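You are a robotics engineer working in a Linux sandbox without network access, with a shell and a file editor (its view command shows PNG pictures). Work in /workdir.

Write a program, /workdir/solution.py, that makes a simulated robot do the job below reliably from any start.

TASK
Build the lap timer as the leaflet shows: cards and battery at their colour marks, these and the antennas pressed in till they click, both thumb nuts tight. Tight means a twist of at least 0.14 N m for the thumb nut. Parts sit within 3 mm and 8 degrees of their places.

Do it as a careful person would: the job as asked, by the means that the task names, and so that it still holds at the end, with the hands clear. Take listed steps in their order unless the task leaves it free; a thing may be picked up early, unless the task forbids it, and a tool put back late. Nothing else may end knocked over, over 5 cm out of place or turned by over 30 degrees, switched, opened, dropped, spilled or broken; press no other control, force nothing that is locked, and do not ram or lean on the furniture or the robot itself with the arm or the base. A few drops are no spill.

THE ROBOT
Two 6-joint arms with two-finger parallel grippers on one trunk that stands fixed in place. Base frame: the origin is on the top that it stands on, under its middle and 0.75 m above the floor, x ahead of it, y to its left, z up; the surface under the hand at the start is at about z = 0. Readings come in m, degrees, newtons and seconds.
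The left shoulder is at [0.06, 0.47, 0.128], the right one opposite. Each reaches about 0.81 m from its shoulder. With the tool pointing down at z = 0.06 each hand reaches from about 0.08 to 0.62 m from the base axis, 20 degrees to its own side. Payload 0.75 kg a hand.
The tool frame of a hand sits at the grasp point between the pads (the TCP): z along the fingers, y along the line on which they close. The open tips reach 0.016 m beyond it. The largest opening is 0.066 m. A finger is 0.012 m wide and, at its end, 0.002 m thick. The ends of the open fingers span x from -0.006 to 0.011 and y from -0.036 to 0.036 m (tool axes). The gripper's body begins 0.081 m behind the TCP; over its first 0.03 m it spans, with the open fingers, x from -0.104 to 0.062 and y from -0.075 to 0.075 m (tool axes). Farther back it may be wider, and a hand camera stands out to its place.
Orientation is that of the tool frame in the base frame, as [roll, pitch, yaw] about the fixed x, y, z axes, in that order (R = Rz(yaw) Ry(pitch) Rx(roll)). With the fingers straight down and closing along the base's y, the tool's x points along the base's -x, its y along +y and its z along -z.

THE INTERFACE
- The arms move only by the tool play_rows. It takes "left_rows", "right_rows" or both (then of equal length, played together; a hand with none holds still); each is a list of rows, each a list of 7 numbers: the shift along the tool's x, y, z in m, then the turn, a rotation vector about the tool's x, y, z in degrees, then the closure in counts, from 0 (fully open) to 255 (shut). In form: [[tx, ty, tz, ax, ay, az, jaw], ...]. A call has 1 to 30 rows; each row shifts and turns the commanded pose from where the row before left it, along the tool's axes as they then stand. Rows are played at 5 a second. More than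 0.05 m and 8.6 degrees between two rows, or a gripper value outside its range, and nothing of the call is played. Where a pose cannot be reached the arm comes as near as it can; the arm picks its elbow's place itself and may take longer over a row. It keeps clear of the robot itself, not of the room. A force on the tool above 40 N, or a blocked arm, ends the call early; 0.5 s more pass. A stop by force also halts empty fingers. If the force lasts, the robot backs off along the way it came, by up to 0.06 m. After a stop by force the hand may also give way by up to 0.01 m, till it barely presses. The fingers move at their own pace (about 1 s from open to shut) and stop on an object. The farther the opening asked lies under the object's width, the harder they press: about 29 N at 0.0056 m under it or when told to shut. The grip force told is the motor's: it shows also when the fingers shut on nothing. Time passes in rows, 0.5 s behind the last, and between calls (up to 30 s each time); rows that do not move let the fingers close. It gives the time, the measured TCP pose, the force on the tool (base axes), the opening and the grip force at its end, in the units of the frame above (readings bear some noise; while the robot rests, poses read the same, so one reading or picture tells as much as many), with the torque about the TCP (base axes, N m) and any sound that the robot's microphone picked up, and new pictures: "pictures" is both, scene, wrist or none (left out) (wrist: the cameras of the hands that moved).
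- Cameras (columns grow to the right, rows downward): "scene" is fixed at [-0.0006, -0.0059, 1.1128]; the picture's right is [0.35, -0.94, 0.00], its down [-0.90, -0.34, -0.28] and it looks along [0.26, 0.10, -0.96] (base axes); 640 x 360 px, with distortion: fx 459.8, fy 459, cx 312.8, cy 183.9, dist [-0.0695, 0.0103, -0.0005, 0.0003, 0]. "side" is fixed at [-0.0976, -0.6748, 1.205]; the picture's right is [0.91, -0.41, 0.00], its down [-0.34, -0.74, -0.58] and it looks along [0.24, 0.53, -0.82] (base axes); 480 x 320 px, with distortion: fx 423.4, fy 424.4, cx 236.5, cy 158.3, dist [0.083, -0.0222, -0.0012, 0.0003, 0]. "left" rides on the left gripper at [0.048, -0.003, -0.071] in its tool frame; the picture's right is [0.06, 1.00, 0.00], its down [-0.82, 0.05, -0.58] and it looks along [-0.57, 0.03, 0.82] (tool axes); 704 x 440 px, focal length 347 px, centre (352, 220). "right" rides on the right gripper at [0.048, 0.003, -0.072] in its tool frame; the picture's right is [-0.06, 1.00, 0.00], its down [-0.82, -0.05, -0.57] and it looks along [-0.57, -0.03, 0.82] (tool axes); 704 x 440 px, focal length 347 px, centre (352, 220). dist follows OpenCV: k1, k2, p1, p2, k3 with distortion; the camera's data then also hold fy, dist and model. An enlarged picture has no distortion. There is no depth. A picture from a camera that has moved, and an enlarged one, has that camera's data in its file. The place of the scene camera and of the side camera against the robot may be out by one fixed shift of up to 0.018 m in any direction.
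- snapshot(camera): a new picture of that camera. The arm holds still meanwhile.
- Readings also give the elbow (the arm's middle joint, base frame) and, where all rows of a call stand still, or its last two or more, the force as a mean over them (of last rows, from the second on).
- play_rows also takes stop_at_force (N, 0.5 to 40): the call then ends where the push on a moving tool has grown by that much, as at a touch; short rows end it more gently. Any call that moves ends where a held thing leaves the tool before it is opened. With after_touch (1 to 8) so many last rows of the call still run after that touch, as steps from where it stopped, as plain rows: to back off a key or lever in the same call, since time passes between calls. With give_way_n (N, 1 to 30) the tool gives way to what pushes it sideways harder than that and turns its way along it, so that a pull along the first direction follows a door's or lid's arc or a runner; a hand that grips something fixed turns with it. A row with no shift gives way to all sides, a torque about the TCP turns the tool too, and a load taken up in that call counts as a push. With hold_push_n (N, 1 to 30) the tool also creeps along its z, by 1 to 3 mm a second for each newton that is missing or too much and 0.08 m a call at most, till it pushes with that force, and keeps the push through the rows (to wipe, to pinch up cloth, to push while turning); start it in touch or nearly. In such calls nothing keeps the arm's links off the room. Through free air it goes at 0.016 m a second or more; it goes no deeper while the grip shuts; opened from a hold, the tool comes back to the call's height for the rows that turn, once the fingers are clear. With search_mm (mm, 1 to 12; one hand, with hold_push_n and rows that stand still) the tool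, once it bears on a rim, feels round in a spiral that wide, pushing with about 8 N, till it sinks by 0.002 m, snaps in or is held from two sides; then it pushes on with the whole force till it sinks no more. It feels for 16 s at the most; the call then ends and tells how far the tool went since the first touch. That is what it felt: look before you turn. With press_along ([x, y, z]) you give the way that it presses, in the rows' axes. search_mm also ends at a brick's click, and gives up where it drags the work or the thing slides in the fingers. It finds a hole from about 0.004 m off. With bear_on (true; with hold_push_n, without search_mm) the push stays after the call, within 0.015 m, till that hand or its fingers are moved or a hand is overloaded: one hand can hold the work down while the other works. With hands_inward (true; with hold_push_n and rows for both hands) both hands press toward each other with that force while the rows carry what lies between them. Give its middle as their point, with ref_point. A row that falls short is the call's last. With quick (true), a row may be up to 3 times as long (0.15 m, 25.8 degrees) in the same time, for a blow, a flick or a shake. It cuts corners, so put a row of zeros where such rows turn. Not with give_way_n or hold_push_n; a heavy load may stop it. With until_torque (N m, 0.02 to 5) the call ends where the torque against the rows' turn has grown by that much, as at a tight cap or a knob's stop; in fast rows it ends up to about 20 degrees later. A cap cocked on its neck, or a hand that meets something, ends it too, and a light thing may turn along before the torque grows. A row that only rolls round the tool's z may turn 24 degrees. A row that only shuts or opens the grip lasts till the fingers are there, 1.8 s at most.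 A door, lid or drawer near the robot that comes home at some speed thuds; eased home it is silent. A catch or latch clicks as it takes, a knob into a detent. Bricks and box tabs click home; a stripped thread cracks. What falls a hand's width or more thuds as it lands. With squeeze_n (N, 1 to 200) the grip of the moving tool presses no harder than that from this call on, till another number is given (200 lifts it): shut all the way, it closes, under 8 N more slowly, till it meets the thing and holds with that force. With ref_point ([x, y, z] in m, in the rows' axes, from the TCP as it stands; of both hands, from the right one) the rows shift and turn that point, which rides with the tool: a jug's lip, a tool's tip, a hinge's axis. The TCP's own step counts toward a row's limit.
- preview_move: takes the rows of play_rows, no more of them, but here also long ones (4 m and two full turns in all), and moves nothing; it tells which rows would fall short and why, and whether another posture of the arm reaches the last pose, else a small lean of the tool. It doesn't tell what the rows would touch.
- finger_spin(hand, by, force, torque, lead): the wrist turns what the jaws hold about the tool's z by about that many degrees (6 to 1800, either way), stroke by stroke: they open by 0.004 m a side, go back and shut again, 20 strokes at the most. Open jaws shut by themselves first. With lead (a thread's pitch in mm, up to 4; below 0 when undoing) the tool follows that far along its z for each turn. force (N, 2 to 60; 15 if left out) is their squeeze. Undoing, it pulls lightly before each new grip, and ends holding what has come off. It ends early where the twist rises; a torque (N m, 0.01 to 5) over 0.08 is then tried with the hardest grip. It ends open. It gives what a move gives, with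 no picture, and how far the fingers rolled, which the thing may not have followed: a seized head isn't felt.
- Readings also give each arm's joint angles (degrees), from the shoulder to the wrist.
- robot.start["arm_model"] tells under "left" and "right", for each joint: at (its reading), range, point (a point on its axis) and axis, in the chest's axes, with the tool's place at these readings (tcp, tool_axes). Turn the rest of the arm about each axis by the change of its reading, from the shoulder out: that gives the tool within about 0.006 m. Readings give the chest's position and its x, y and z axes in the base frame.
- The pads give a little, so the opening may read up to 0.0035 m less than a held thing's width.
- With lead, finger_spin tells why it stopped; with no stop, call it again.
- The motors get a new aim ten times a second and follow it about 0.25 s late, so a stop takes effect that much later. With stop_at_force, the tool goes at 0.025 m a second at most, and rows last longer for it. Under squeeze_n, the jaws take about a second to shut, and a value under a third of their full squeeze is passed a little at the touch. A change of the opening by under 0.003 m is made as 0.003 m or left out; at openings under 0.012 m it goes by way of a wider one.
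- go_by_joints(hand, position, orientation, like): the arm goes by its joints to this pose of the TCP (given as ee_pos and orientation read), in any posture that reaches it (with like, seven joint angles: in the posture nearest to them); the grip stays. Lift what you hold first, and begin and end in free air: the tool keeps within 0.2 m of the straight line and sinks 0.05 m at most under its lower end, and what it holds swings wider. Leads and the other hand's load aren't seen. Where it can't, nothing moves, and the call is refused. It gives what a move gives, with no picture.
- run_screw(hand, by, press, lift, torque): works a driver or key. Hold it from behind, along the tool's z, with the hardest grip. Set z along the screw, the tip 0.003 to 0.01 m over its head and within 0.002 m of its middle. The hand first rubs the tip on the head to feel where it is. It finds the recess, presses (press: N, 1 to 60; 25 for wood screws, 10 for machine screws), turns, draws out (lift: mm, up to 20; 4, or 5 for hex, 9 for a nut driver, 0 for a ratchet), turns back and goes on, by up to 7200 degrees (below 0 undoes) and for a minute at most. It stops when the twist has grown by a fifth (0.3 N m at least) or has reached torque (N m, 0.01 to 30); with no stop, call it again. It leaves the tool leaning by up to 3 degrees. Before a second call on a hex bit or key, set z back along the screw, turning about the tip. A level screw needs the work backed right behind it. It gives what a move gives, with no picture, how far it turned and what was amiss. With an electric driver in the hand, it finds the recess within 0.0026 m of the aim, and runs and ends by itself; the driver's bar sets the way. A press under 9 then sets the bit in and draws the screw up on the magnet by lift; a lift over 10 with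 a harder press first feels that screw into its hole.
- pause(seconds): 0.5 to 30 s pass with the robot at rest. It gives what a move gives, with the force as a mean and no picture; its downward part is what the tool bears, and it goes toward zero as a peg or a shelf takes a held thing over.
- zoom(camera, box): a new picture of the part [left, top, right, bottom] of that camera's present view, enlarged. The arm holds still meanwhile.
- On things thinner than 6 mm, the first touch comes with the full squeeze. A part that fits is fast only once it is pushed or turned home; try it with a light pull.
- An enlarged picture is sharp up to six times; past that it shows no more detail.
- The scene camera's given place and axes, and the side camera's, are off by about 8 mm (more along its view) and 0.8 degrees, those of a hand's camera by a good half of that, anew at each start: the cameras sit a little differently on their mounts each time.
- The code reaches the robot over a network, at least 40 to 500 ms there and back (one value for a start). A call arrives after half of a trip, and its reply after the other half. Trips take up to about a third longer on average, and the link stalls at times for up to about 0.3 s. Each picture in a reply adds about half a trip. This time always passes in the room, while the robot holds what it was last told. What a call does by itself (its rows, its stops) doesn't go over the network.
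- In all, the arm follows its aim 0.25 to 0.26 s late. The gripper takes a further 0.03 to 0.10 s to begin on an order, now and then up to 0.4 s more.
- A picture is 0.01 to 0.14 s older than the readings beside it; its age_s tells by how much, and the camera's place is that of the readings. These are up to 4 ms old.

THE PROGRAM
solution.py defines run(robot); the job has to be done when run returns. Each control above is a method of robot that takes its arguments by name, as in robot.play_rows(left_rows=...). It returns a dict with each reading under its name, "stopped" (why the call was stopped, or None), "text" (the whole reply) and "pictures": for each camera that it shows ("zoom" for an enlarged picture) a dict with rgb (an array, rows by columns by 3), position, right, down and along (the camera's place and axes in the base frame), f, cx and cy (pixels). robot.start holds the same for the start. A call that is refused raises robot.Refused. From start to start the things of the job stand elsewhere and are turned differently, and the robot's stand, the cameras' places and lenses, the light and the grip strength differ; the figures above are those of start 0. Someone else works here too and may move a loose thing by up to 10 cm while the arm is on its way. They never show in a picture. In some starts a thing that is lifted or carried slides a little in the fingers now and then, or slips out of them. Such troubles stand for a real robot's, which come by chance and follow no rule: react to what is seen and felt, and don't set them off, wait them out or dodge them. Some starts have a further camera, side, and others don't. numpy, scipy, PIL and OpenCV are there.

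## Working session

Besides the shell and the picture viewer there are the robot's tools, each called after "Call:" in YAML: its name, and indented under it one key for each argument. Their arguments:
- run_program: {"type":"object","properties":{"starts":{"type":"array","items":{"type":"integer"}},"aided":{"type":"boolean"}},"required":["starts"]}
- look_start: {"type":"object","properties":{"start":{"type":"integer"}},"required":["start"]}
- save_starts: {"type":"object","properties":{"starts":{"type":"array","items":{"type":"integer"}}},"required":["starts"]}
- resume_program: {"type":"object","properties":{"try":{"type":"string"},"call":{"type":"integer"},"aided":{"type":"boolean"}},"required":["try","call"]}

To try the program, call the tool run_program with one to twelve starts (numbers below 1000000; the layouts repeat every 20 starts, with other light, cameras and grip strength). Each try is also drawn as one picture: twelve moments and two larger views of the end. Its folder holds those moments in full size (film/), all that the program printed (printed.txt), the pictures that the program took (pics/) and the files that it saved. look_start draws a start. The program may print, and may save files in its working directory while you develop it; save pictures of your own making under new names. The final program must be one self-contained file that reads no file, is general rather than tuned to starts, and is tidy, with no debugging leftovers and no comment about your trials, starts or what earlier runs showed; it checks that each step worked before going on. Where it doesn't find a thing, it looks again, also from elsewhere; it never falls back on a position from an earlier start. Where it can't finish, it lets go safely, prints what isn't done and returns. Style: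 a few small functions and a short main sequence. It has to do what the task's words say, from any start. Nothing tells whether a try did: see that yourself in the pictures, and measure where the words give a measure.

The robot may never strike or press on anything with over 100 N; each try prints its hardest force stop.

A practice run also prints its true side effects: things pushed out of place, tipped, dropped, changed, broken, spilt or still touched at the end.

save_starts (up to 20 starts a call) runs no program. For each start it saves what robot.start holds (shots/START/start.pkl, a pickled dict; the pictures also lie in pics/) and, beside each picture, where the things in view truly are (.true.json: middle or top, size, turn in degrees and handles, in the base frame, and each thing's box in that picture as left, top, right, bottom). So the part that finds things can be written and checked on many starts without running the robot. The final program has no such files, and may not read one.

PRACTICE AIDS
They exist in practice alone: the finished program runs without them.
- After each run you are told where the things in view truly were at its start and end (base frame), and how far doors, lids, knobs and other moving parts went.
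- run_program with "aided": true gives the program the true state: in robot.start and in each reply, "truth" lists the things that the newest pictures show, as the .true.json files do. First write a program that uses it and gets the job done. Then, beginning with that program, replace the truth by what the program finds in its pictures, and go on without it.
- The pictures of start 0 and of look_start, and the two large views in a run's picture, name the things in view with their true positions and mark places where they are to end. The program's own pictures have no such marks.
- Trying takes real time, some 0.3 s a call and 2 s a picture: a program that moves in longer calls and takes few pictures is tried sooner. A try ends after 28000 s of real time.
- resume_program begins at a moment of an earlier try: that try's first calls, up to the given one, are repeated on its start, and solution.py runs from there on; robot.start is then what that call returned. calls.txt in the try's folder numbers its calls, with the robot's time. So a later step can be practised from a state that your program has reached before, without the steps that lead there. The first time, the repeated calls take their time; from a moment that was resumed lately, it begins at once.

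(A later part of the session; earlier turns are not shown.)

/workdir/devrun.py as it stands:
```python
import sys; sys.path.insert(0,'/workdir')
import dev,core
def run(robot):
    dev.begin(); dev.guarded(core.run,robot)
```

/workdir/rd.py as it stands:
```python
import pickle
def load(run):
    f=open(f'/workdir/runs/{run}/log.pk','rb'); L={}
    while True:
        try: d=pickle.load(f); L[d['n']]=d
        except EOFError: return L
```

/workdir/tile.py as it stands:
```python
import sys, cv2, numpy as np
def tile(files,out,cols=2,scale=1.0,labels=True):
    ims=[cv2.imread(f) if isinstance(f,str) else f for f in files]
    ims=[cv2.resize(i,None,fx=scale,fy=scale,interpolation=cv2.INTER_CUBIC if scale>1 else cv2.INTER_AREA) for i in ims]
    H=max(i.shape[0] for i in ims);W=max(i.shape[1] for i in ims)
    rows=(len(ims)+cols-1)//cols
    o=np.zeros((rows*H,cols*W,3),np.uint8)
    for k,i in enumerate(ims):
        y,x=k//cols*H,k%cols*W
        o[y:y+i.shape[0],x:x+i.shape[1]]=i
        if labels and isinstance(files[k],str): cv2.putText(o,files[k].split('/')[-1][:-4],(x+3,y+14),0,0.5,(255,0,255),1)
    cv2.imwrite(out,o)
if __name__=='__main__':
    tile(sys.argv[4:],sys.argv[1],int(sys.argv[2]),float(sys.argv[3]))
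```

Call:
run_program:
  starts: [260,262,278,272,266,261,263,265,269,277]
  aided: true

```text
start 260: the program ran to its end; ended at 617 s after 438 calls; force stops 0; side effects: none; picture: runs/034_start260/film.png
truly, at the start (base frame, m): timer base middle [0.346, 0.02, 0.031], turned -90.0 degrees; timer cover middle [0.461, 0.395, 0.02], turned 115.0 degrees; receiver card middle [0.265, 0.308, 0.025], turned -159.0 degrees; receiver card middle [0.238, 0.379, 0.025], turned -159.0 degrees; receiver card middle [0.279, 0.273, 0.026], turned -159.0 degrees; receiver card middle [0.251, 0.344, 0.025], turned -159.0 degrees; timer battery middle [0.203, 0.129, 0.011], turned -56.0 degrees; thumb nut middle [0.401, -0.19, 0.007], turned 154.0 degrees; thumb nut middle [0.124, -0.289, 0.007], turned 78.0 degrees; antenna middle [0.342, -0.206, 0.043], turned 177.0 degrees; antenna middle [0.34, -0.253, 0.043], turned 177.0 degrees; antenna middle [0.337, -0.301, 0.043], turned 177.0 degrees; antenna middle [0.334, -0.349, 0.043], turned 177.0 degrees; card holder middle [0.269, 0.306, 0.007], turned -69.0 degrees; antenna holder middle [0.338, -0.277, 0.007], turned -93.0 degrees; leaflet middle [0.577, 0.006, 0.133], turned -86.0 degrees
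truly, at the end (base frame, m): timer base middle [0.346, 0.02, 0.031], turned -90.0 degrees; timer cover middle [0.461, 0.395, 0.02], turned 115.0 degrees; receiver card middle [0.327, 0.1, 0.029], turned -179.0 degrees; receiver card middle [0.327, 0.064, 0.029], turned -1.0 degrees; receiver card middle [0.327, 0.028, 0.029], turned -180.0 degrees; receiver card middle [0.19, 0.365, 0.004], turned -140.0 degrees; timer battery middle [0.327, -0.052, 0.029], turned 180.0 degrees; thumb nut middle [0.401, -0.19, 0.007], turned 154.0 degrees; thumb nut middle [0.124, -0.289, 0.007], turned 78.0 degrees; antenna middle [0.342, -0.206, 0.043], turned 177.0 degrees; antenna middle [0.34, -0.253, 0.043], turned 177.0 degrees; antenna middle [0.337, -0.301, 0.043], turned 177.0 degrees; antenna middle [0.334, -0.349, 0.043], turned 177.0 degrees; card holder middle [0.261, 0.308, 0.007], turned -68.0 degrees; cracked boom middle [0.268, 0.691, 0.024], turned -82.0 degrees; antenna holder middle [0.338, -0.277, 0.007], turned -93.0 degrees
red card: INJECTED DROP
yellow card: INJECTED DROP
orange card: INJECTED DROP
orange card: no hand can take the orange card to its place
orange card: no hand can take the orange card to its place
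orange card: no hand can take the orange card to its place
orange card: no hand can take the orange card to its place
orange card: no hand can take the orange card to its place
orange card: no hand can take the orange card to its place
orange card: no hand can take the orange card to its place
battery: INJECTED DROP

start 262: the program ran to its end; ended at 769 s after 511 calls; force stops 0; side effects: none; picture: runs/034_start262/film.png
truly, at the start (base frame, m): timer base middle [0.287, -0.029, 0.031], turned -36.0 degrees; timer cover middle [0.482, 0.32, 0.02], turned -119.0 degrees; receiver card middle [0.325, 0.235, 0.026], turned -175.0 degrees; receiver card middle [0.318, 0.31, 0.025], turned -175.0 degrees; receiver card middle [0.328, 0.197, 0.026], turned -175.0 degrees; receiver card middle [0.321, 0.273, 0.025], turned -175.0 degrees; timer battery middle [0.213, 0.152, 0.011], turned 75.0 degrees; thumb nut middle [0.316, -0.358, 0.007], turned -115.0 degrees; antenna middle [0.392, -0.203, 0.043], turned -166.0 degrees; antenna middle [0.404, -0.25, 0.043], turned -166.0 degrees; antenna middle [0.416, -0.296, 0.043], turned -166.0 degrees; antenna middle [0.428, -0.343, 0.043], turned -166.0 degrees; card holder middle [0.328, 0.232, 0.007], turned -85.0 degrees; antenna holder middle [0.41, -0.273, 0.007], turned -76.0 degrees; leaflet middle [0.587, -0.068, 0.133], turned -94.0 degrees
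truly, at the end (base frame, m): timer base middle [0.287, -0.029, 0.031], turned -36.0 degrees; timer cover middle [0.482, 0.32, 0.02], turned -119.0 degrees; receiver card middle [0.211, 0.003, 0.029], turned -125.0 degrees; receiver card middle [0.241, -0.018, 0.03], turned 54.0 degrees; receiver card middle [0.27, -0.039, 0.029], turned -125.0 degrees; receiver card middle [0.299, -0.06, 0.03], turned -126.0 degrees; timer battery middle [0.213, 0.152, 0.011], turned 75.0 degrees; thumb nut middle [0.239, -0.239, 0.007], turned 128.0 degrees; thumb nut middle [0.316, -0.358, 0.007], turned -115.0 degrees; antenna middle [0.392, -0.203, 0.043], turned -166.0 degrees; antenna middle [0.404, -0.25, 0.043], turned -166.0 degrees; antenna middle [0.416, -0.296, 0.043], turned -166.0 degrees; antenna middle [0.428, -0.343, 0.043], turned -166.0 degrees; cracked boom middle [0.268, 0.641, 0.024], turned -82.0 degrees; card holder middle [0.319, 0.234, 0.007], turned -86.0 degrees; antenna holder middle [0.41, -0.273, 0.007], turned -76.0 degrees
red card: INJECTED DROP
yellow card: INJECTED DROP
orange card: INJECTED DROP
orange card: no hand can take the orange card to its place
orange card: no hand can take the orange card to its place
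orange card: no hand can take the orange card to its place
battery: the battery is not where it was
battery: the battery is not where it was
battery: the battery is not where it was
battery: the battery is not where it was
battery: the battery is not where it was
battery: the battery is not where it was
battery: the battery is not where it was
battery: the battery has moved

start 278: the program ran to its end; ended at 1127 s after 668 calls; force stops 0; side effects: none; picture: runs/034_start278/film.png
truly, at the start (base frame, m): timer base middle [0.327, -0.066, 0.031], turned -94.0 degrees; timer cover middle [0.27, 0.223, 0.02], turned 102.0 degrees; receiver card middle [0.153, 0.162, 0.025], turned 178.0 degrees; receiver card middle [0.154, 0.238, 0.025], turned 179.0 degrees; receiver card middle [0.152, 0.125, 0.026], turned 179.0 degrees; receiver card middle [0.153, 0.2, 0.025], turned 179.0 degrees; timer battery middle [0.042, -0.08, 0.011], turned -105.0 degrees; thumb nut middle [0.231, -0.166, 0.007], turned -92.0 degrees; thumb nut middle [0.118, -0.261, 0.007], turned 143.0 degrees; antenna middle [0.271, -0.276, 0.043], turned 174.0 degrees; antenna middle [0.266, -0.324, 0.043], turned 174.0 degrees; antenna middle [0.26, -0.372, 0.043], turned 174.0 degrees; antenna middle [0.255, -0.419, 0.043], turned 174.0 degrees; leaflet middle [0.508, -0.035, 0.133], turned -89.0 degrees; antenna holder middle [0.263, -0.348, 0.007], turned -96.0 degrees; card holder middle [0.155, 0.159, 0.007], turned -91.0 degrees
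truly, at the end (base frame, m): timer base middle [0.327, -0.066, 0.031], turned -94.0 degrees; timer cover middle [0.27, 0.223, 0.02], turned 102.0 degrees; receiver card middle [0.384, 0.307, 0.004], turned -165.0 degrees; receiver card middle [0.186, 0.311, 0.005], turned 166.0 degrees; receiver card middle [0.308, -0.057, 0.029], turned 175.0 degrees; receiver card middle [0.305, -0.093, 0.03], turned -5.0 degrees; timer battery middle [0.302, -0.137, 0.03], turned 176.0 degrees; thumb nut middle [0.231, -0.166, 0.007], turned -92.0 degrees; thumb nut middle [0.118, -0.261, 0.007], turned 143.0 degrees; antenna middle [0.271, -0.276, 0.043], turned 174.0 degrees; antenna middle [0.266, -0.324, 0.043], turned 174.0 degrees; antenna middle [0.26, -0.372, 0.043], turned 174.0 degrees; antenna middle [0.255, -0.419, 0.043], turned 174.0 degrees; cracked boom middle [0.168, 0.591, 0.024], turned -82.0 degrees; antenna holder middle [0.263, -0.348, 0.007], turned -96.0 degrees; boom middle [0.192, 0.801, 0.024], turned -120.0 degrees
red card: INJECTED DROP
red card: the red card has to be taken anew
red card: the red card has to be taken anew
red card: the red card has to be taken anew
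red card: the red card has to be taken anew
red card: the red card has to be taken anew
red card: the hand did not get round the red card
red card: the red card has to be taken anew
yellow card: INJECTED DROP
yellow card: no hand can take the yellow card to its place
yellow card: no hand can take the yellow card to its place
yellow card: no hand can take the yellow card to its place
yellow card: no hand can take the yellow card to its place
yellow card: no hand can take the yellow card to its place
yellow card: no hand can take the yellow card to its place
yellow card: no hand can take the yellow card to its place
orange card: INJECTED DROP
battery: INJECTED DROP

start 272: the program ran to its end; ended at 994 s after 736 calls; force stops 0; side effects: none; picture: runs/034_start272/film.png
truly, at the start (base frame, m): timer base middle [0.206, -0.163, 0.031], turned -176.0 degrees; timer cover middle [0.327, 0.357, 0.02], turned -172.0 degrees; receiver card middle [0.268, 0.176, 0.025], turned 170.0 degrees; receiver card middle [0.28, 0.251, 0.025], turned 170.0 degrees; receiver card middle [0.262, 0.139, 0.026], turned 171.0 degrees; receiver card middle [0.274, 0.214, 0.025], turned 171.0 degrees; timer battery middle [0.144, 0.035, 0.011], turned 85.0 degrees; thumb nut middle [0.246, -0.328, 0.007], turned -136.0 degrees; thumb nut middle [0.158, -0.391, 0.007], turned 58.0 degrees; antenna middle [0.332, -0.268, 0.043], turned 180.0 degrees; antenna middle [0.332, -0.316, 0.043], turned 180.0 degrees; antenna middle [0.332, -0.364, 0.043], turned 180.0 degrees; antenna middle [0.332, -0.412, 0.043], turned 180.0 degrees; cracked boom middle [0.218, 0.591, 0.024], turned -82.0 degrees; antenna holder middle [0.332, -0.34, 0.007], turned -90.0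 degrees; card holder middle [0.271, 0.172, 0.007], turned -99.0 degrees
truly, at the end (base frame, m): timer base middle [0.206, -0.163, 0.031], turned -176.0 degrees; timer cover middle [0.327, 0.358, 0.02], turned -172.0 degrees; receiver card middle [0.285, -0.137, 0.029], turned -86.0 degrees; receiver card middle [0.249, -0.141, 0.03], turned 94.0 degrees; receiver card middle [0.213, -0.143, 0.03], turned 94.0 degrees; receiver card middle [0.177, -0.145, 0.03], turned -86.0 degrees; timer battery middle [0.133, -0.15, 0.029], turned 94.0 degrees; thumb nut middle [0.246, -0.328, 0.007], turned -136.0 degrees; thumb nut middle [0.158, -0.391, 0.007], turned 58.0 degrees; antenna middle [0.332, -0.268, 0.043], turned 180.0 degrees; antenna middle [0.332, -0.316, 0.043], turned 180.0 degrees; antenna middle [0.332, -0.364, 0.043], turned 180.0 degrees; antenna middle [0.332, -0.412, 0.043], turned 180.0 degrees; cracked boom middle [0.218, 0.591, 0.024], turned -82.0 degrees; antenna holder middle [0.332, -0.34, 0.007], turned -90.0 degrees; boom middle [0.243, 0.801, 0.024], turned -120.0 degrees
red card: INJECTED DROP
red card: the red card sinks beside its place
red card: the red card is not where it was
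red card: the red card sinks beside its place
red card: the red card sinks beside its place
red card: the red card is not where it was
yellow card: INJECTED DROP
orange card: INJECTED DROP
battery: INJECTED DROP

start 266: the program ran to its end; ended at 2012 s after 1459 calls; force stops 0; side effects: none; picture: runs/034_start266/film.png
truly, at the start (base frame, m): timer base middle [0.29, -0.059, 0.031], turned -175.0 degrees; timer cover middle [0.373, 0.212, 0.02], turned -83.0 degrees; receiver card middle [0.26, 0.27, 0.025], turned -176.0 degrees; receiver card middle [0.254, 0.346, 0.025], turned -176.0 degrees; receiver card middle [0.263, 0.233, 0.026], turned -176.0 degrees; receiver card middle [0.257, 0.308, 0.025], turned -176.0 degrees; timer battery middle [0.262, 0.086, 0.011], turned 157.0 degrees; thumb nut middle [0.105, -0.11, 0.007], turned 123.0 degrees; thumb nut middle [0.172, -0.203, 0.007], turned -8.0 degrees; antenna middle [0.339, -0.209, 0.043], turned -167.0 degrees; antenna middle [0.349, -0.256, 0.043], turned -167.0 degrees; antenna middle [0.36, -0.302, 0.043], turned -167.0 degrees; antenna middle [0.371, -0.349, 0.043], turned -167.0 degrees; antenna holder middle [0.355, -0.279, 0.007], turned -77.0 degrees; card holder middle [0.263, 0.267, 0.007], turned -86.0 degrees; leaflet middle [0.553, -0.005, 0.133], turned -85.0 degrees
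truly, at the end (base frame, m): timer base middle [0.289, -0.059, 0.031], turned -175.0 degrees; timer cover middle [0.373, 0.212, 0.02], turned -84.0 degrees; receiver card middle [0.368, -0.033, 0.029], turned -85.0 degrees; receiver card middle [0.332, -0.036, 0.029], turned -85.0 degrees; receiver card middle [0.296, -0.039, 0.029], turned 95.0 degrees; receiver card middle [0.145, 0.236, 0.017], turned 90.0 degrees; timer battery middle [0.216, -0.046, 0.029], turned 95.0 degrees; thumb nut middle [0.105, -0.11, 0.007], turned 123.0 degrees; thumb nut middle [0.172, -0.203, 0.007], turned -8.0 degrees; antenna middle [0.339, -0.209, 0.043], turned -167.0 degrees; antenna middle [0.349, -0.256, 0.043], turned -167.0 degrees; antenna middle [0.36, -0.302, 0.043], turned -167.0 degrees; antenna middle [0.371, -0.349, 0.043], turned -167.0 degrees; cracked boom middle [0.218, 0.691, 0.024], turned -82.0 degrees; card holder middle [0.255, 0.269, 0.007], turned -85.0 degrees; antenna holder middle [0.355, -0.279, 0.007], turned -77.0 degrees
red card: INJECTED DROP
yellow card: INJECTED DROP
orange card: INJECTED DROP
orange card: the orange card does not go in
orange card: the orange card does not go in
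orange card: the orange card does not go in
orange card: the orange card does not go in
orange card: the orange card does not go in
orange card: the orange card has to be taken anew
orange card: the fingers missed the orange card
battery: INJECTED DROP

start 261: the program ran to its end; ended at 1602 s after 1013 calls; force stops 0; side effects: lt mast2 is still touched; picture: runs/034_start261/film.png
truly, at the start (base frame, m): timer base middle [0.346, -0.08, 0.031], turned -90.0 degrees; timer cover middle [0.352, 0.191, 0.02], turned -81.0 degrees; receiver card middle [0.227, 0.197, 0.025], turned 173.0 degrees; receiver card middle [0.236, 0.273, 0.025], turned 173.0 degrees; receiver card middle [0.223, 0.16, 0.026], turned 174.0 degrees; receiver card middle [0.231, 0.235, 0.025], turned 174.0 degrees; timer battery middle [0.218, -0.051, 0.011], turned -99.0 degrees; thumb nut middle [0.223, -0.144, 0.007], turned 5.0 degrees; thumb nut middle [0.212, -0.239, 0.007], turned -21.0 degrees; antenna middle [0.383, -0.266, 0.043], turned -169.0 degrees; antenna middle [0.392, -0.314, 0.043], turned -169.0 degrees; antenna middle [0.401, -0.361, 0.043], turned -169.0 degrees; antenna middle [0.411, -0.408, 0.043], turned -169.0 degrees; card holder middle [0.23, 0.194, 0.007], turned -96.0 degrees; leaflet middle [0.61, 0.002, 0.133], turned -88.0 degrees; antenna holder middle [0.397, -0.337, 0.007], turned -79.0 degrees
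truly, at the end (base frame, m): timer base middle [0.346, -0.08, 0.031], turned -90.0 degrees; timer cover middle [0.326, -0.08, 0.035], turned -90.0 degrees; receiver card middle [0.227, 0.197, 0.025], turned 173.0 degrees; receiver card middle [0.236, 0.273, 0.025], turned 173.0 degrees; receiver card middle [0.223, 0.16, 0.026], turned 174.0 degrees; receiver card middle [0.231, 0.235, 0.025], turned 174.0 degrees; timer battery middle [0.218, -0.051, 0.011], turned -99.0 degrees; thumb nut middle [0.327, 0.032, 0.066], turned -19.0 degrees; thumb nut middle [0.212, -0.239, 0.007], turned -21.0 degrees; antenna middle [0.383, -0.053, 0.045], turned 46.0 degrees; antenna middle [0.383, 0.001, 0.045], turned 12.0 degrees; antenna middle [0.206, -0.473, 0.281], turned 97.0 degrees; antenna middle [0.405, -0.113, 0.018], turned -53.0 degrees; cracked boom middle [0.268, 0.591, 0.024], turned -82.0 degrees; card holder middle [0.23, 0.194, 0.007], turned -96.0 degrees
cover: INJECTED DROP
thumb nut 1: INJECTED DROP
antenna 1: INJECTED DROP
antenna 2: the antenna 2 is not where it was
antenna 2: the antenna 2 is not where it was
antenna 2: the antenna 2 is not where it was
antenna 3: the antenna 3 is not where it was
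antenna 3: the antenna 3 is not where it was
antenna 3: the antenna 3 is not where it was
antenna 3: the antenna 3 sinks beside its place
antenna 3: no hand can take the antenna 3 to its place
antenna 3: no hand can take the antenna 3 to its place
antenna 3: the antenna 3 is not where it was
antenna 3: the hand did not get round the antenna 3
antenna 4: no hand can take the antenna 4 to its place
antenna 4: the antenna 4 is not where it was
antenna 4: the antenna 4 is not to be seen
antenna 4: the antenna 4 is not where it was
antenna 4: the antenna 4 is not where it was
antenna 4: the antenna 4 is not to be seen
antenna 4: the antenna 4 sinks beside its place
antenna 4: the antenna 4 is not where it was
the antenna 4 is not where it was

start 263: the program ran to its end; ended at 1766 s after 988 calls; force stops 0; side effects: none; picture: runs/034_start263/film.png
truly, at the start (base frame, m): timer base middle [0.227, 0.052, 0.031], turned -23.0 degrees; timer cover middle [0.365, 0.319, 0.02], turned -96.0 degrees; receiver card middle [0.256, 0.305, 0.025], turned 179.0 degrees; receiver card middle [0.257, 0.381, 0.025], turned 179.0 degrees; receiver card middle [0.256, 0.268, 0.026], turned 180.0 degrees; receiver card middle [0.257, 0.344, 0.025], turned 180.0 degrees; timer battery middle [0.192, 0.219, 0.011], turned 57.0 degrees; thumb nut middle [0.265, -0.119, 0.007], turned 42.0 degrees; thumb nut middle [0.124, -0.131, 0.007], turned -134.0 degrees; antenna middle [0.378, -0.151, 0.043], turned 161.0 degrees; antenna middle [0.362, -0.197, 0.043], turned 161.0 degrees; antenna middle [0.346, -0.242, 0.043], turned 161.0 degrees; antenna middle [0.331, -0.287, 0.043], turned 161.0 degrees; card holder middle [0.259, 0.302, 0.007], turned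 -90.0 degrees; antenna holder middle [0.354, -0.219, 0.007], turned -109.0 degrees; leaflet middle [0.547, 0.031, 0.133], turned -96.0 degrees
truly, at the end (base frame, m): timer base middle [0.227, 0.052, 0.031], turned -23.0 degrees; timer cover middle [0.22, 0.035, 0.035], turned -23.0 degrees; receiver card middle [0.256, 0.305, 0.025], turned 179.0 degrees; receiver card middle [0.257, 0.381, 0.025], turned 179.0 degrees; receiver card middle [0.256, 0.268, 0.026], turned 180.0 degrees; receiver card middle [0.257, 0.344, 0.025], turned 180.0 degrees; timer battery middle [0.192, 0.219, 0.011], turned 57.0 degrees; thumb nut middle [0.302, -0.182, 0.007], turned 42.0 degrees; thumb nut middle [0.117, 0.078, 0.066], turned -67.0 degrees; antenna middle [0.373, -0.145, 0.043], turned 161.0 degrees; antenna middle [0.167, 0.118, 0.045], turned -37.0 degrees; antenna middle [0.217, 0.097, 0.045], turned -37.0 degrees; antenna middle [0.237, 0.072, 0.024], turned -113.0 degrees; cracked boom middle [0.218, 0.691, 0.024], turned -82.0 degrees; card holder middle [0.259, 0.302, 0.007], turned -90.0 degrees; antenna holder middle [0.351, -0.223, 0.007], turned -109.0 degrees
cover: INJECTED DROP
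thumb nut 1: INJECTED DROP
antenna 1: INJECTED DROP
antenna 1: the antenna 1 is not where it was
antenna 2: the antenna 2 is not where it was
antenna 3: INJECTED DROP
antenna 3: the antenna 3 is not where it was
antenna 3: the antenna 3 is not where it was
antenna 3: the antenna 3 is not where it was
antenna 3: the antenna 3 is not where it was
antenna 3: no hand can take the antenna 3 to its place
antenna 3: no hand can take the antenna 3 to its place
antenna 3: no hand can take the antenna 3 to its place
antenna 4: the antenna 4 is not to be seen
antenna 4: the antenna 4 is not where it was
antenna 4: no hand can take the antenna 4 to its place
antenna 4: the antenna 4 is not to be seen
antenna 4: no hand can take the antenna 4 to its place
antenna 4: no hand can take the antenna 4 to its place
antenna 4: the antenna 4 is not where it was
antenna 4: the antenna 4 is not where it was

start 265: the program ran to its end; ended at 1344 s after 748 calls; force stops 1, the hardest at 49 N; side effects: none; picture: runs/034_start265/film.png
truly, at the start (base frame, m): timer base middle [0.256, -0.035, 0.031], turned 178.0 degrees; timer cover middle [0.349, 0.295, 0.02], turned 92.0 degrees; receiver card middle [0.233, 0.2, 0.025], turned 171.0 degrees; receiver card middle [0.244, 0.275, 0.025], turned 171.0 degrees; receiver card middle [0.227, 0.163, 0.026], turned 172.0 degrees; receiver card middle [0.238, 0.238, 0.025], turned 172.0 degrees; timer battery middle [0.039, 0.131, 0.011], turned -3.0 degrees; thumb nut middle [0.197, -0.139, 0.007], turned -5.0 degrees; thumb nut middle [0.108, -0.193, 0.007], turned -7.0 degrees; antenna middle [0.366, -0.177, 0.043], turned 171.0 degrees; antenna middle [0.359, -0.224, 0.043], turned 171.0 degrees; antenna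 middle [0.351, -0.272, 0.043], turned 171.0 degrees; antenna middle [0.344, -0.319, 0.043], turned 171.0 degrees; leaflet middle [0.528, -0.055, 0.133], turned -93.0 degrees; card holder middle [0.235, 0.196, 0.007], turned -98.0 degrees; antenna holder middle [0.355, -0.248, 0.007], turned -99.0 degrees
truly, at the end (base frame, m): timer base middle [0.256, -0.035, 0.031], turned 178.0 degrees; timer cover middle [0.256, -0.017, 0.035], turned 178.0 degrees; receiver card middle [0.233, 0.2, 0.025], turned 171.0 degrees; receiver card middle [0.244, 0.275, 0.025], turned 171.0 degrees; receiver card middle [0.227, 0.163, 0.026], turned 172.0 degrees; receiver card middle [0.238, 0.238, 0.025], turned 172.0 degrees; timer battery middle [0.039, 0.131, 0.011], turned -3.0 degrees; thumb nut middle [0.369, -0.019, 0.066], turned 69.0 degrees; thumb nut middle [0.108, -0.193, 0.007], turned -7.0 degrees; antenna middle [0.228, -0.071, 0.045], turned -110.0 degrees; antenna middle [0.336, -0.074, 0.045], turned 174.0 degrees; antenna middle [0.282, -0.072, 0.045], turned 110.0 degrees; antenna middle [0.174, -0.069, 0.045], turned -127.0 degrees; cracked boom middle [0.218, 0.691, 0.024], turned -82.0 degrees; antenna holder middle [0.351, -0.251, 0.007], turned -99.0 degrees; card holder middle [0.235, 0.196, 0.007], turned -98.0 degrees
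cover: INJECTED DROP
thumb nut 1: INJECTED DROP
antenna 1: INJECTED DROP
antenna 1: no hand can take the antenna 1 to its place
antenna 1: the antenna 1 is not where it was
antenna 1: the antenna 1 is not where it was
antenna 1: stopped (right hand): the force on the tool passed its limit at 49 N (the readings are from after the stop); the commanded pose is now the measured one
antenna 1: the antenna 1 has to be taken anew
antenna 2: INJECTED DROP
antenna 3: INJECTED DROP
antenna 3: the antenna 3 is not where it was

start 269: the program ran to its end; ended at 1159 s after 636 calls; force stops 0; side effects: none; picture: runs/034_start269/film.png
truly, at the start (base frame, m): timer base middle [0.296, -0.13, 0.031], turned -90.0 degrees; timer cover middle [0.054, 0.194, 0.02], turned -70.0 degrees; receiver card middle [0.261, 0.162, 0.025], turned -171.0 degrees; receiver card middle [0.248, 0.237, 0.025], turned -171.0 degrees; receiver card middle [0.266, 0.125, 0.026], turned -171.0 degrees; receiver card middle [0.254, 0.2, 0.025], turned -171.0 degrees; timer battery middle [0.17, -0.014, 0.011], turned 37.0 degrees; thumb nut middle [0.133, -0.148, 0.007], turned 21.0 degrees; thumb nut middle [0.155, -0.377, 0.007], turned -102.0 degrees; antenna middle [0.297, -0.327, 0.043], turned -166.0 degrees; antenna middle [0.308, -0.374, 0.043], turned -166.0 degrees; antenna middle [0.319, -0.421, 0.043], turned -166.0 degrees; antenna middle [0.331, -0.467, 0.043], turned -166.0 degrees; card holder middle [0.264, 0.159, 0.007], turned -81.0 degrees; antenna holder middle [0.314, -0.397, 0.007], turned -76.0 degrees; leaflet middle [0.533, -0.189, 0.133], turned -100.0 degrees
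truly, at the end (base frame, m): timer base middle [0.296, -0.13, 0.031], turned -90.0 degrees; timer cover middle [0.278, -0.131, 0.035], turned -90.0 degrees; receiver card middle [0.261, 0.162, 0.025], turned -171.0 degrees; receiver card middle [0.248, 0.237, 0.025], turned -171.0 degrees; receiver card middle [0.266, 0.125, 0.026], turned -171.0 degrees; receiver card middle [0.254, 0.2, 0.025], turned -171.0 degrees; timer battery middle [0.17, -0.014, 0.011], turned 37.0 degrees; thumb nut middle [0.277, -0.018, 0.066], turned -1.0 degrees; thumb nut middle [0.155, -0.377, 0.007], turned -102.0 degrees; antenna middle [0.271, -0.361, 0.016], turned 136.0 degrees; antenna middle [0.272, -0.404, 0.016], turned -49.0 degrees; antenna middle [0.333, -0.103, 0.045], turned -142.0 degrees; antenna middle [0.333, -0.211, 0.045], turned -78.0 degrees; cracked boom middle [0.218, 0.541, 0.024], turned -82.0 degrees; antenna holder middle [0.309, -0.398, 0.007], turned -77.0 degrees; boom middle [0.243, 0.751, 0.024], turned -120.0 degrees
cover: INJECTED DROP
thumb nut 1: INJECTED DROP
antenna 1: INJECTED DROP
antenna 1: the antenna 1 is not where it was
antenna 1: the antenna 1 is not where it was
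antenna 1: the antenna 1 is not where it was
antenna 1: the antenna 1 is not where it was
antenna 1: the antenna 1 is not where it was
antenna 1: the antenna 1 is not where it was
antenna 1: no hand can take the antenna 1 to its place
antenna 2: INJECTED DROP
antenna 2: no hand can take the antenna 2 to its place
antenna 3: INJECTED DROP
antenna 3: no hand can take the antenna 3 to its place
antenna 3: no hand can take the antenna 3 to its place
antenna 3: no hand can take the antenna 3 to its place
antenna 3: no hand can take the antenna 3 to its place
antenna 3: no hand can take the antenna 3 to its place
antenna 3: no hand can take the antenna 3 to its place
antenna 3: no hand can take the antenna 3 to its place

start 277: the program ran to its end; ended at 1049 s after 696 calls; force stops 0; side effects: none; picture: runs/034_start277/film.png
truly, at the start (base frame, m): timer base middle [0.3, 0.05, 0.031], turned -23.0 degrees; timer cover middle [0.361, 0.334, 0.02], turned 76.0 degrees; receiver card middle [0.214, 0.312, 0.026], turned 166.0 degrees; receiver card middle [0.233, 0.386, 0.026], turned 166.0 degrees; receiver card middle [0.205, 0.275, 0.026], turned 166.0 degrees; receiver card middle [0.223, 0.349, 0.026], turned 166.0 degrees; timer battery middle [0.194, 0.233, 0.026], turned 166.0 degrees; thumb nut middle [0.234, -0.165, 0.007], turned 67.0 degrees; thumb nut middle [0.131, -0.169, 0.007], turned -97.0 degrees; antenna middle [0.452, -0.178, 0.043], turned 159.0 degrees; antenna middle [0.435, -0.222, 0.043], turned 159.0 degrees; antenna middle [0.418, -0.267, 0.043], turned 159.0 degrees; antenna middle [0.401, -0.312, 0.043], turned 159.0 degrees; antenna holder middle [0.426, -0.245, 0.007], turned -111.0 degrees; card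 holder middle [0.213, 0.308, 0.007], turned -104.0 degrees; leaflet middle [0.592, 0.105, 0.133], turned -88.0 degrees
truly, at the end (base frame, m): timer base middle [0.299, 0.05, 0.031], turned -23.0 degrees; timer cover middle [0.293, 0.034, 0.035], turned 157.0 degrees; receiver card middle [0.214, 0.312, 0.026], turned 166.0 degrees; receiver card middle [0.233, 0.386, 0.026], turned 166.0 degrees; receiver card middle [0.205, 0.275, 0.026], turned 166.0 degrees; receiver card middle [0.223, 0.349, 0.026], turned 166.0 degrees; timer battery middle [0.194, 0.233, 0.026], turned 166.0 degrees; thumb nut middle [0.189, 0.077, 0.066], turned -29.0 degrees; thumb nut middle [0.131, -0.169, 0.007], turned -97.0 degrees; antenna middle [0.339, 0.074, 0.045], turned -10.0 degrees; antenna middle [0.24, 0.116, 0.045], turned 106.0 degrees; antenna middle [0.289, 0.095, 0.045], turned 171.0 degrees; antenna middle [0.389, 0.052, 0.045], turned 57.0 degrees; card holder middle [0.213, 0.308, 0.007], turned -104.0 degrees; cracked boom middle [0.268, 0.691, 0.024], turned -82.0 degrees; antenna holder middle [0.422, -0.247, 0.007], turned -111.0 degrees
cover: INJECTED DROP
thumb nut 1: INJECTED DROP
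thumb nut 1: the thumb nut 1 is not where it was
antenna 1: INJECTED DROP
antenna 1: the antenna 1 is not where it was
antenna 1: the antenna 1 is not where it was
antenna 2: the antenna 2 is not where it was
antenna 2: the antenna 2 is not where it was
antenna 3: INJECTED DROP
```

```bash
cd /workdir && cp devrun.py solution.py
grep -n "base .*|" runs/034_start262/log.txt | cut -c1-120 | tail -14; grep -A2 "TAKE battery" runs/034_start262/log.txt | head -12; ls runs/034_start262/d04*_over.jpg
```

```text
160: 404    see base 433/606   -0.6 -0.1 -3.5 -0.0 0.0 -0.0 | res -0.6 -0.0 -3.3 -0.0 0.0 -0.0
161: 404   base 291.2 -30.0 -35.9 | le_(492,-62) ba(223,147) co(486,316) th(243,-238) th(319,-357) an(396,-203) an(408,-
167: 422    see base 427/606   -0.6 -0.1 -3.0 0.0 0.0 0.0 | res -0.5 -0.0 -2.8 0.0 0.0 0.0
168: 422   base 291.2 -30.0 -35.9 | le_(492,-62) ba(223,147) co(486,316) th(243,-238) th(319,-357) an(396,-203) an(408,-
174: 440    see base 432/606   -0.5 -0.0 -2.7 0.0 0.0 0.0 | res -0.5 -0.0 -2.5 0.0 0.0 0.0
175: 440   base 291.2 -30.0 -35.9 | le_(492,-62) ba(223,147) co(486,316) th(243,-238) th(319,-357) an(396,-203) an(408,-
181: 456    see base 426/606   -0.5 -0.1 -2.7 0.0 0.0 0.0 | res -0.5 -0.0 -2.5 0.0 0.0 0.0
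182: 456   base 291.2 -30.0 -35.9 | le_(492,-62) ba(223,147) co(486,316) th(243,-238) th(319,-357) an(396,-203) an(408,-
188: 473    see base 435/606   -0.5 -0.0 -2.6 -0.0 0.0 -0.0 | res -0.4 -0.0 -2.4 -0.0 0.0 -0.0
189: 473   base 291.2 -30.0 -35.9 | le_(492,-62) ba(223,147) co(486,316) th(243,-238) th(319,-357) an(396,-203) an(408,-
195: 491    see base 433/606   -0.5 -0.0 -2.6 0.0 0.0 -0.0 | res -0.4 -0.0 -2.5 0.0 0.0 -0.0
196: 491   base 291.2 -30.0 -35.9 | le_(492,-62) ba(223,147) co(486,316) th(243,-238) th(319,-357) an(396,-203) an(408,-
203: 509    see base 433/606   -0.4 -0.0 -2.4 0.0 0.0 -0.0 | res -0.4 -0.0 -2.3 0.0 0.0 -0.0
204: 509   base 291.3 -29.5 -35.9 | le_(492,-62) ba(223,147) co(487,317) th(243,-238) th(319,-356) an(396,-203) an(408,-
 386 t498 TAKE battery left w44 tilt30 at 223.3 146.6 14.0
 390    see part 51/121 BAD J0 3.7 0.7 0.4 -0.3 0.1 -0.6 | res 3.7 0.7 0.4 -0.3 0.1 -0.6
 390 FAILED the battery is not where it was
--
 404 t530 TAKE battery left w44 tilt30 at 223.3 146.6 14.0
 408    see part 71/163 BAD J1 -0.6 -3.0 -13.1 1.0 -3.2 0.8 | res -0.6 -3.0 -13.1 1.0 -3.2 0.8
 408 FAILED the battery is not where it was
--
 422 t569 TAKE battery left w44 tilt30 at 223.3 146.7 14.0
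 426    see part 51/122 BAD J0 3.7 0.9 0.0 -0.1 0.2 -0.5 | res 3.7 0.9 0.0 -0.1 0.2 -0.5
 426 FAILED the battery is not where it was
--
runs/034_start262/d0404_over.jpg
runs/034_start262/d0422_over.jpg
runs/034_start262/d0440_over.jpg
runs/034_start262/d0456_over.jpg
runs/034_start262/d0473_over.jpg
runs/034_start262/d0491_over.jpg
```

```bash
cd /workdir && grep -n "| le_" runs/034_start262/log.txt | cut -c1-130 | head -4; python3 - <<'E'
import cv2,glob,numpy as np
fs=sorted(glob.glob('runs/034_start262/d*_over.jpg')); print(fs)
im=cv2.imread('runs/034_start262/d0404_over.jpg'); cv2.imwrite('v/b.png',cv2.resize(im[0:440,900:1604],(704,440)))
cv2.imwrite('v/c.png',cv2.resize(cv2.imread('runs/034_start262/d0390_part.jpg'),(704,440)))
E
python3 tile.py v/a.png 2 0.9 v/b.png v/c.png
```

```text
4:  13   base 279.6 -40.4 -36.8 | le_(483,-78) re(323,219) ye(318,294) bl(326,182) or(320,257) ba(215,136) co(478,300) th(229,-247
19:  60   base 289.3 -27.5 -36.2 | le_(489,-60) re(330,233) ye(323,310) bl(333,196) or(327,271) ba(222,149) co(485,316) th(240,-23
31:  88   base 289.8 -28.0 -36.3 | le_(490,-60) re(328,233) ye(322,309) bl(331,196) or(325,271) ba(223,148) co(486,316) th(241,-23
57: 152   base 290.1 -29.2 -36.1 | le_(491,-61) ye_(315,293) bl(327,197) or_(321,260) ba(223,147) co(485,315) th(242,-237) th(317,
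['runs/034_start262/d0013_over.jpg', 'runs/034_start262/d0060_over.jpg', 'runs/034_start262/d0088_over.jpg', 'runs/034_start262/d0152_over.jpg', 'runs/034_start262/d0281_over.jpg', 'runs/034_start262/d0290_over.jpg', 'runs/034_start262/d0299_over.jpg', 'runs/034_start262/d0308_over.jpg', 'runs/034_start262/d0386_over.jpg', 'runs/034_start262/d0404_over.jpg', 'runs/034_start262/d0422_over.jpg', 'runs/034_start262/d0440_over.jpg', 'runs/034_start262/d0456_over.jpg', 'runs/034_start262/d0473_over.jpg', 'runs/034_start262/d0491_over.jpg', 'runs/034_start262/d0509_over.jpg']
```

View /workdir/v/a.png

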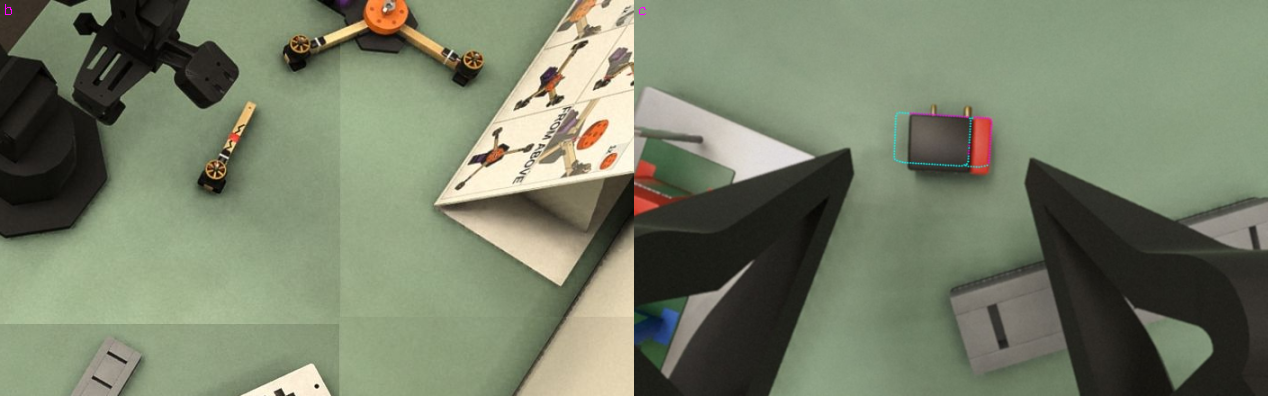

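```bash
cd /workdir && cat > sv.py <<'E'
"""sv.py RUN kind [a b]: surveyed places of one kind of part beside the truth, with takes and failures"""
import sys,re,numpy as np
from rd import load
L=load(sys.argv[1]); kind=sys.argv[2]; a,b=(int(x) for x in sys.argv[3:5]) if len(sys.argv)>3 else (0,9999); last=None
key={'an':'antenna','th':'thumb nut','ba':'timer battery'}.get(kind,'receiver card')
for l in open(f'runs/{sys.argv[1]}/log.txt'):
    w=l.split()
    if not(w and w[0].isdigit() and a<=int(w[0])<=b): continue
    if '| le' in l or ('|' in w and 'missing' in w):
        n=int(w[0]); tr={}
        for k in range(max(n-14,1),n+1):
            for t in L[k].get('truth',[]):
                if t['name']==key and t['centre'][2]<.1 and (t['tilt']>5 or kind=='ba'): tr[tuple(np.round(t['centre'],2))]=t
        s=' '.join(x for x in w if x.startswith(kind) and '(' in x)+' TRUE '+' '.join('(%d,%d,%d t%d y%d)'%(*np.array(t['centre'])*1000,t['tilt'],t['yaw']) for t in tr.values())
        print(w[0],s)
    elif w[1] in('FAILED',) or 'BAD' in l: print('   ',' '.join(w[:9])[:70])
    elif len(w)>2 and w[2] in('TAKE','HAND_OVER','LAY_DOWN','SET_DOWN','INSERT'): print('   ',w[0],' '.join(w[2:]))
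E
echo 260; python3 sv.py 034_start260 or 230 300 | head -8; echo 278; python3 sv.py 034_start278 re 50 200 | head -20;  python3 sv.py 034_start278 ye 340 420 | head -6; echo 266; python3 sv.py 034_start266 or 230 520 | head -16; echo 272; python3 sv.py 034_start272 re 50 420 | head -30
```

```text
260
    233 INSERT
    276 FAILED INJECTED DROP
290 or_(199,354) TRUE (190,365,4 t89 y-140)
    290 FAILED no hand can take the orange card
299 or_(199,354) TRUE (190,365,4 t89 y-140)
    299 FAILED no hand can take the orange card
278
60 re(144,165) TRUE 
    75 FAILED INJECTED DROP
89 re_(143,171) TRUE (153,179,18 t89 y177) (164,304,5 t90 y169) (153,217,18 t89 y177)
    89 TAKE red card left w34 tilt0 at 142.9 170.9 18.5
    103 LAY_DOWN
    103 SET_DOWN
    111 FAILED the red card has to be taken
124 re_(377,299) TRUE (385,308,4 t89 y-169) (164,304,5 t90 y169) (153,219,18 t89 y177)
    124 TAKE red card left w34 tilt0 at 376.8 298.9 4.5
    137 LAY_DOWN
    137 SET_DOWN
    144 FAILED the red card has to be taken
157 re_(377,300) TRUE (385,309,4 t89 y-169) (164,304,5 t90 y169) (153,219,18 t89 y177)
    157 TAKE red card left w34 tilt0 at 377.2 299.5 4.5
    170 LAY_DOWN
    170 SET_DOWN
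    177 FAILED the red card has to be taken
190 re_(377,299) TRUE (385,308,4 t89 y-169) (164,304,5 t90 y169) (153,219,18 t89 y177)
    190 TAKE red card left w34 tilt0 at 377.1 299.5 4.5
    350 FAILED INJECTED DROP
363 ye_(180,326) TRUE (384,307,4 t89 y-165) (186,311,5 t90 y166) (153,219,18 t89 y177)
    363 FAILED no hand can take the yellow card
372 ye_(180,326) TRUE (384,307,4 t89 y-165) (186,311,5 t90 y166) (153,219,18 t89 y177)
    372 FAILED no hand can take the yellow card
381 ye_(180,326) TRUE (384,307,4 t89 y-165) (186,311,5 t90 y166) (153,219,18 t89 y177)
266
    255 FAILED INJECTED DROP
268 or(306,309) TRUE (308,307,21 t36 y-175)
    268 TAKE orange card left w9 tilt15 at 305.8 309.1 14.0
    282 INSERT
    482 FAILED the orange card does not go in
495 or(185,476) TRUE (260,-41,37 t49 y95) (260,-42,47 t49 y95) (261,-42,85 t49 y95)
    495 INSERT
272
56 re(264,174) TRUE 
    80 FAILED INJECTED DROP
94 re(264,175) TRUE 
    94 TAKE red card right w34 tilt45 at 263.6 175.1 14.0
    121 INSERT
    236 FAILED the red card sinks beside its place
250 re_(203,-476) TRUE (280,-142,29 t57 y94) (281,-141,69 t58 y95)
    250 INSERT
    254 see part 37/100 BAD J0 -0.4 -0.0 8.6
    254 FAILED the red card is not where it
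267 re_(203,-476) TRUE (290,-138,70 t59 y94)
    267 INSERT
    284 FAILED the red card sinks beside its place
298 re_(204,-476) TRUE (289,-142,29 t58 y94) (290,-142,69 t58 y94)
    298 INSERT
    312 FAILED the red card sinks beside its place
326 re_(205,-476) TRUE (288,-143,28 t57 y94) (288,-142,69 t57 y94)
    326 SET_DOWN
    334 see part 12/108 BAD J0 -1.2 5.6 3.9
    334 FAILED the red card is not where it
348 re_(121,-285) TRUE (133,-290,5 t90 y-107)
    348 TAKE red card right w34 tilt0 at 121.0 -284.9 4.5
    362 HAND_OVER
    387 INSERT
```

```bash
cd /workdir && for s in 261 263 269 265 277; do echo == $s; python3 sv.py 034_start$s an 190 999 | sed 's/FAILED the antenna/F/; s/see part//; s/J[01].*//' | grep -v "INSERT\|SET_D" | awk '{printf "%s", ($0 ~ /TRUE/ ? "\n" : "") $0}' | sed 's/  */ /g' | cut -c1-230 | head -9; echo; done
```

```text
== 261
 229 FAILED INJECTED DROP
243 an(385,-315) an_(412,-313) an(395,-362) an(405,-410) TRUE (383,-258,43 t16 y65) 243 TAKE antenna 1 right w18 tilt15 at 385.3 -315.3 14.0 289 30/124 BAD 289 F 2 is not where it
313 an(375,-253) an(395,-363) an(405,-410) TRUE (381,-259,43 t15 y71) 313 TAKE antenna 2 right w18 tilt0 at 375.0 -253.3 14.0 317 30/82 BAD 317 F 2 is not where it
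347 an(375,-252) an(395,-363) an(405,-410) TRUE (381,-259,43 t15 y71) 347 TAKE antenna 2 right w18 tilt15 at 374.8 -251.9 14.0 351 39/106 BAD 351 F 2 is not where it
381 an(375,-252) an(395,-363) an(405,-410) TRUE (381,-259,43 t15 y71) 381 TAKE antenna 2 right w18 tilt15 at 375.2 -252.2 14.0 450 0/81 BAD 450 F 3 is not where it
463 an(532,-124) an_(571,-119) TRUE (484,-144,51 t21 y-62) (528,-126,47 t21 y-58) 463 TAKE antenna 3 right w18 tilt15 at 532.0 -123.9 14.0 467 36/114 BAD 467 F 3 is not where it
515 an(488,-139) TRUE (484,-144,51 t21 y-62) (528,-126,47 t21 y-58) 515 TAKE antenna 3 right w18 tilt0 at 487.9 -139.0 14.0 519 33/78 BAD 519 F 3 is not where it
533 an(532,-124) an_(564,-118) TRUE (484,-144,51 t21 y-62) (528,-126,47 t21 y-58) 533 TAKE antenna 3 right w18 tilt15 at 531.9 -123.9 14.0 577 F 3 sinks beside its place
620 an_(371,-126) an_(377,-136) TRUE (491,-146,51 t22 y-62) (405,-113,18 t106 y-53) 620 FAILED no hand can take the antenna 3

== 263
 225 FAILED INJECTED DROP
255 an_(376,-143) an(360,-199) an(344,-244) an(328,-289) TRUE (375,-143,43 t15 y161) 255 TAKE antenna 1 right w18 tilt4 at 376.1 -142.5 5.8 259 3/135 BAD 259 F 1 is not where it
307 an(360,-199) an_(372,-212) an(344,-244) an(328,-289) TRUE (375,-143,43 t15 y161) 307 TAKE antenna 1 right w18 tilt15 at 360.3 -199.3 14.0 326 see cover 9/9 BAD -0.0 0.2 0.1 -0.0 350 14/147 BAD 350 F 2 is not where it
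399 an(344,-245) an(328,-290) TRUE (374,-143,43 t17 y161) 399 TAKE antenna 2 right w18 tilt15 at 343.6 -245.2 14.0 452 FAILED INJECTED DROP
476 an(370,-139) an(309,-327) TRUE (373,-145,43 t17 y161) 476 TAKE antenna 3 right w18 tilt15 at 370.5 -139.1 14.0 480 35/108 BAD 480 F 3 is not where it
528 an_(444,-167) an(309,-327) TRUE (373,-145,43 t17 y161) 528 TAKE antenna 3 right w18 tilt4 at 443.9 -167.5 19.8 532 9/118 BAD 532 F 3 is not where it
580 an(309,-327) TRUE (373,-145,43 t17 y161) 580 TAKE antenna 3 right w18 tilt15 at 309.1 -326.9 14.0 636 16/68 BAD 636 F 3 is not where it
650 an(209,73) an_(266,59) TRUE (373,-145,43 t17 y161) (237,72,24 t88 y-113) 650 TAKE antenna 3 left w18 tilt0 at 208.8 72.6 16.0 659 0/8 BAD 659 F 3 is not where it
698 an_(266,59) an_(374,-158) TRUE (373,-145,43 t17 y161) (237,72,24 t88 y-113) 698 FAILED no hand can take the antenna 3

== 269
 233 FAILED INJECTED DROP
247 an_(306,-339) an(314,-371) an(326,-418) an(338,-465) TRUE (278,-362,17 t104 y150) 247 TAKE antenna 1 right w18 tilt26 at 305.9 -338.9 5.8 251 62/127 BAD 251 F 1 is not where it
264 an_(306,-339) an(314,-371) an(326,-418) an(338,-465) TRUE (278,-362,17 t104 y150) 264 TAKE antenna 1 right w18 tilt26 at 306.0 -339.0 5.8 268 57/129 BAD 268 F 1 is not where it
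281 an_(306,-339) an(314,-371) an(326,-418) an(338,-465) TRUE (278,-362,17 t104 y150) 281 TAKE antenna 1 right w18 tilt26 at 306.1 -339.0 5.8 285 63/129 BAD 285 F 1 is not where it
298 an_(306,-339) an(314,-371) an(326,-418) an(339,-465) TRUE (278,-362,17 t104 y150) 298 TAKE antenna 1 right w18 tilt26 at 306.1 -339.0 5.8 302 61/128 BAD 302 F 1 is not where it
315 an_(306,-339) an(314,-371) an(326,-418) an(339,-465) TRUE (278,-362,17 t104 y150) 315 TAKE antenna 1 right w18 tilt26 at 306.2 -339.0 5.8 324 50/137 BAD 324 F 1 is not where it
338 an_(306,-339) an(315,-372) an(327,-418) an(339,-465) TRUE (278,-362,17 t104 y150) 338 TAKE antenna 1 right w18 tilt26 at 306.3 -339.1 5.8 342 64/128 BAD 342 F 1 is not where it
355 an_(306,-339) an(315,-372) an(327,-418) an(339,-465) TRUE (278,-362,17 t104 y150) 355 FAILED no hand can take the antenna 1
364 an_(306,-339) an(315,-372) an(327,-418) an(339,-465) TRUE (278,-362,17 t104 y150) 380 FAILED INJECTED DROP

== 265
 253 FAILED INJECTED DROP
267 an_(370,-197) an(357,-228) an(349,-275) an(342,-323) TRUE (339,-205,18 t106 y112) 267 FAILED no hand can take the antenna 1
276 an_(370,-197) an(357,-228) an(350,-275) an(342,-323) TRUE (339,-205,18 t106 y112) 276 TAKE antenna 1 right w18 tilt26 at 370.4 -196.5 5.8 281 52/122 BAD 281 F 1 is not where it
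311 an_(363,-191) an(357,-228) an(350,-275) an(343,-323) TRUE (339,-205,18 t106 y112) 311 TAKE antenna 1 right w18 tilt26 at 362.5 -190.9 5.8 324 82/167 BAD 324 F 1 is not where it
361 an_(361,-191) an(357,-228) an(350,-275) an(343,-323) TRUE (339,-205,18 t106 y112) 361 TAKE antenna 1 right w18 tilt26 at 361.5 -190.6 5.8 404 FAILED stopped (right hand): the force on the
418 an_(239,-484) an(358,-227) an(351,-274) an(343,-322) TRUE 418 LAY_DOWN 426 F 1 has to be taken
439 an(359,-226) an(352,-274) an_(177,-301) an(344,-321) TRUE (197,-320,8 t86 y-129) 439 TAKE antenna 1 right w18 tilt15 at 358.8 -226.0 14.0 491 FAILED INJECTED DROP
514 an_(347,-276) an_(177,-301) an(341,-324) TRUE (197,-320,8 t86 y-129) (377,-278,16 t103 y-112) 514 TAKE antenna 2 right w18 tilt4 at 347.5 -276.1 5.8 527 HAND_OVER 603 FAILED INJECTED DROP
617 an_(130,-272) an(341,-324) TRUE (151,-288,7 t86 y59) 617 TAKE antenna 3 right w12 tilt4 at 130.1 -271.5 5.8 625 68/151 BAD 625 F 3 is not where it

== 277

209 an(450,-179) an(433,-224) an(416,-268) an(399,-313) TRUE 209 TAKE thumb nut 1 right w20 tilt45 at 227.1 -170.2 10.0 282 FAILED INJECTED DROP
312 an(420,-198) an(432,-224) an(416,-269) an(399,-314) TRUE (435,-188,42 t33 y143) 312 TAKE antenna 1 right w18 tilt30 at 420.0 -197.8 14.0 316 21/48 BAD 316 F 1 is not where it
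347 an_(426,-131) an(432,-224) an(415,-269) an(398,-314) TRUE (435,-188,42 t33 y143) 347 TAKE antenna 1 right w12 tilt4 at 425.8 -131.2 19.8 351 6/107 BAD 351 F 1 is not where it
375 an(431,-223) an(432,-224) an(415,-269) an(398,-314) TRUE (435,-188,42 t33 y143) 375 TAKE antenna 1 right w18 tilt15 at 431.2 -222.5 14.0 421 25/100 BAD 421 F 2 is not where it
445 an_(444,-163) an(414,-270) an(397,-315) TRUE (431,-190,41 t38 y143) 445 TAKE antenna 2 right w12 tilt4 at 443.6 -162.9 19.8 449 18/84 BAD 449 F 2 is not where it
497 an(414,-270) an(397,-315) TRUE (431,-190,41 t38 y143) 497 TAKE antenna 2 right w18 tilt30 at 414.0 -270.0 14.0 555 FAILED INJECTED DROP
569 an_(346,-109) an_(371,-274) TRUE (359,-134,7 t86 y-156) (352,-292,8 t86 y148) 569 TAKE antenna 3 right w12 tilt4 at 345.7 -108.8 5.8 583 HAND_OVER 626 TAKE antenna 4 right w18 tilt4 at 371.4 -273.9 5.8 641 HAND_OVER
```

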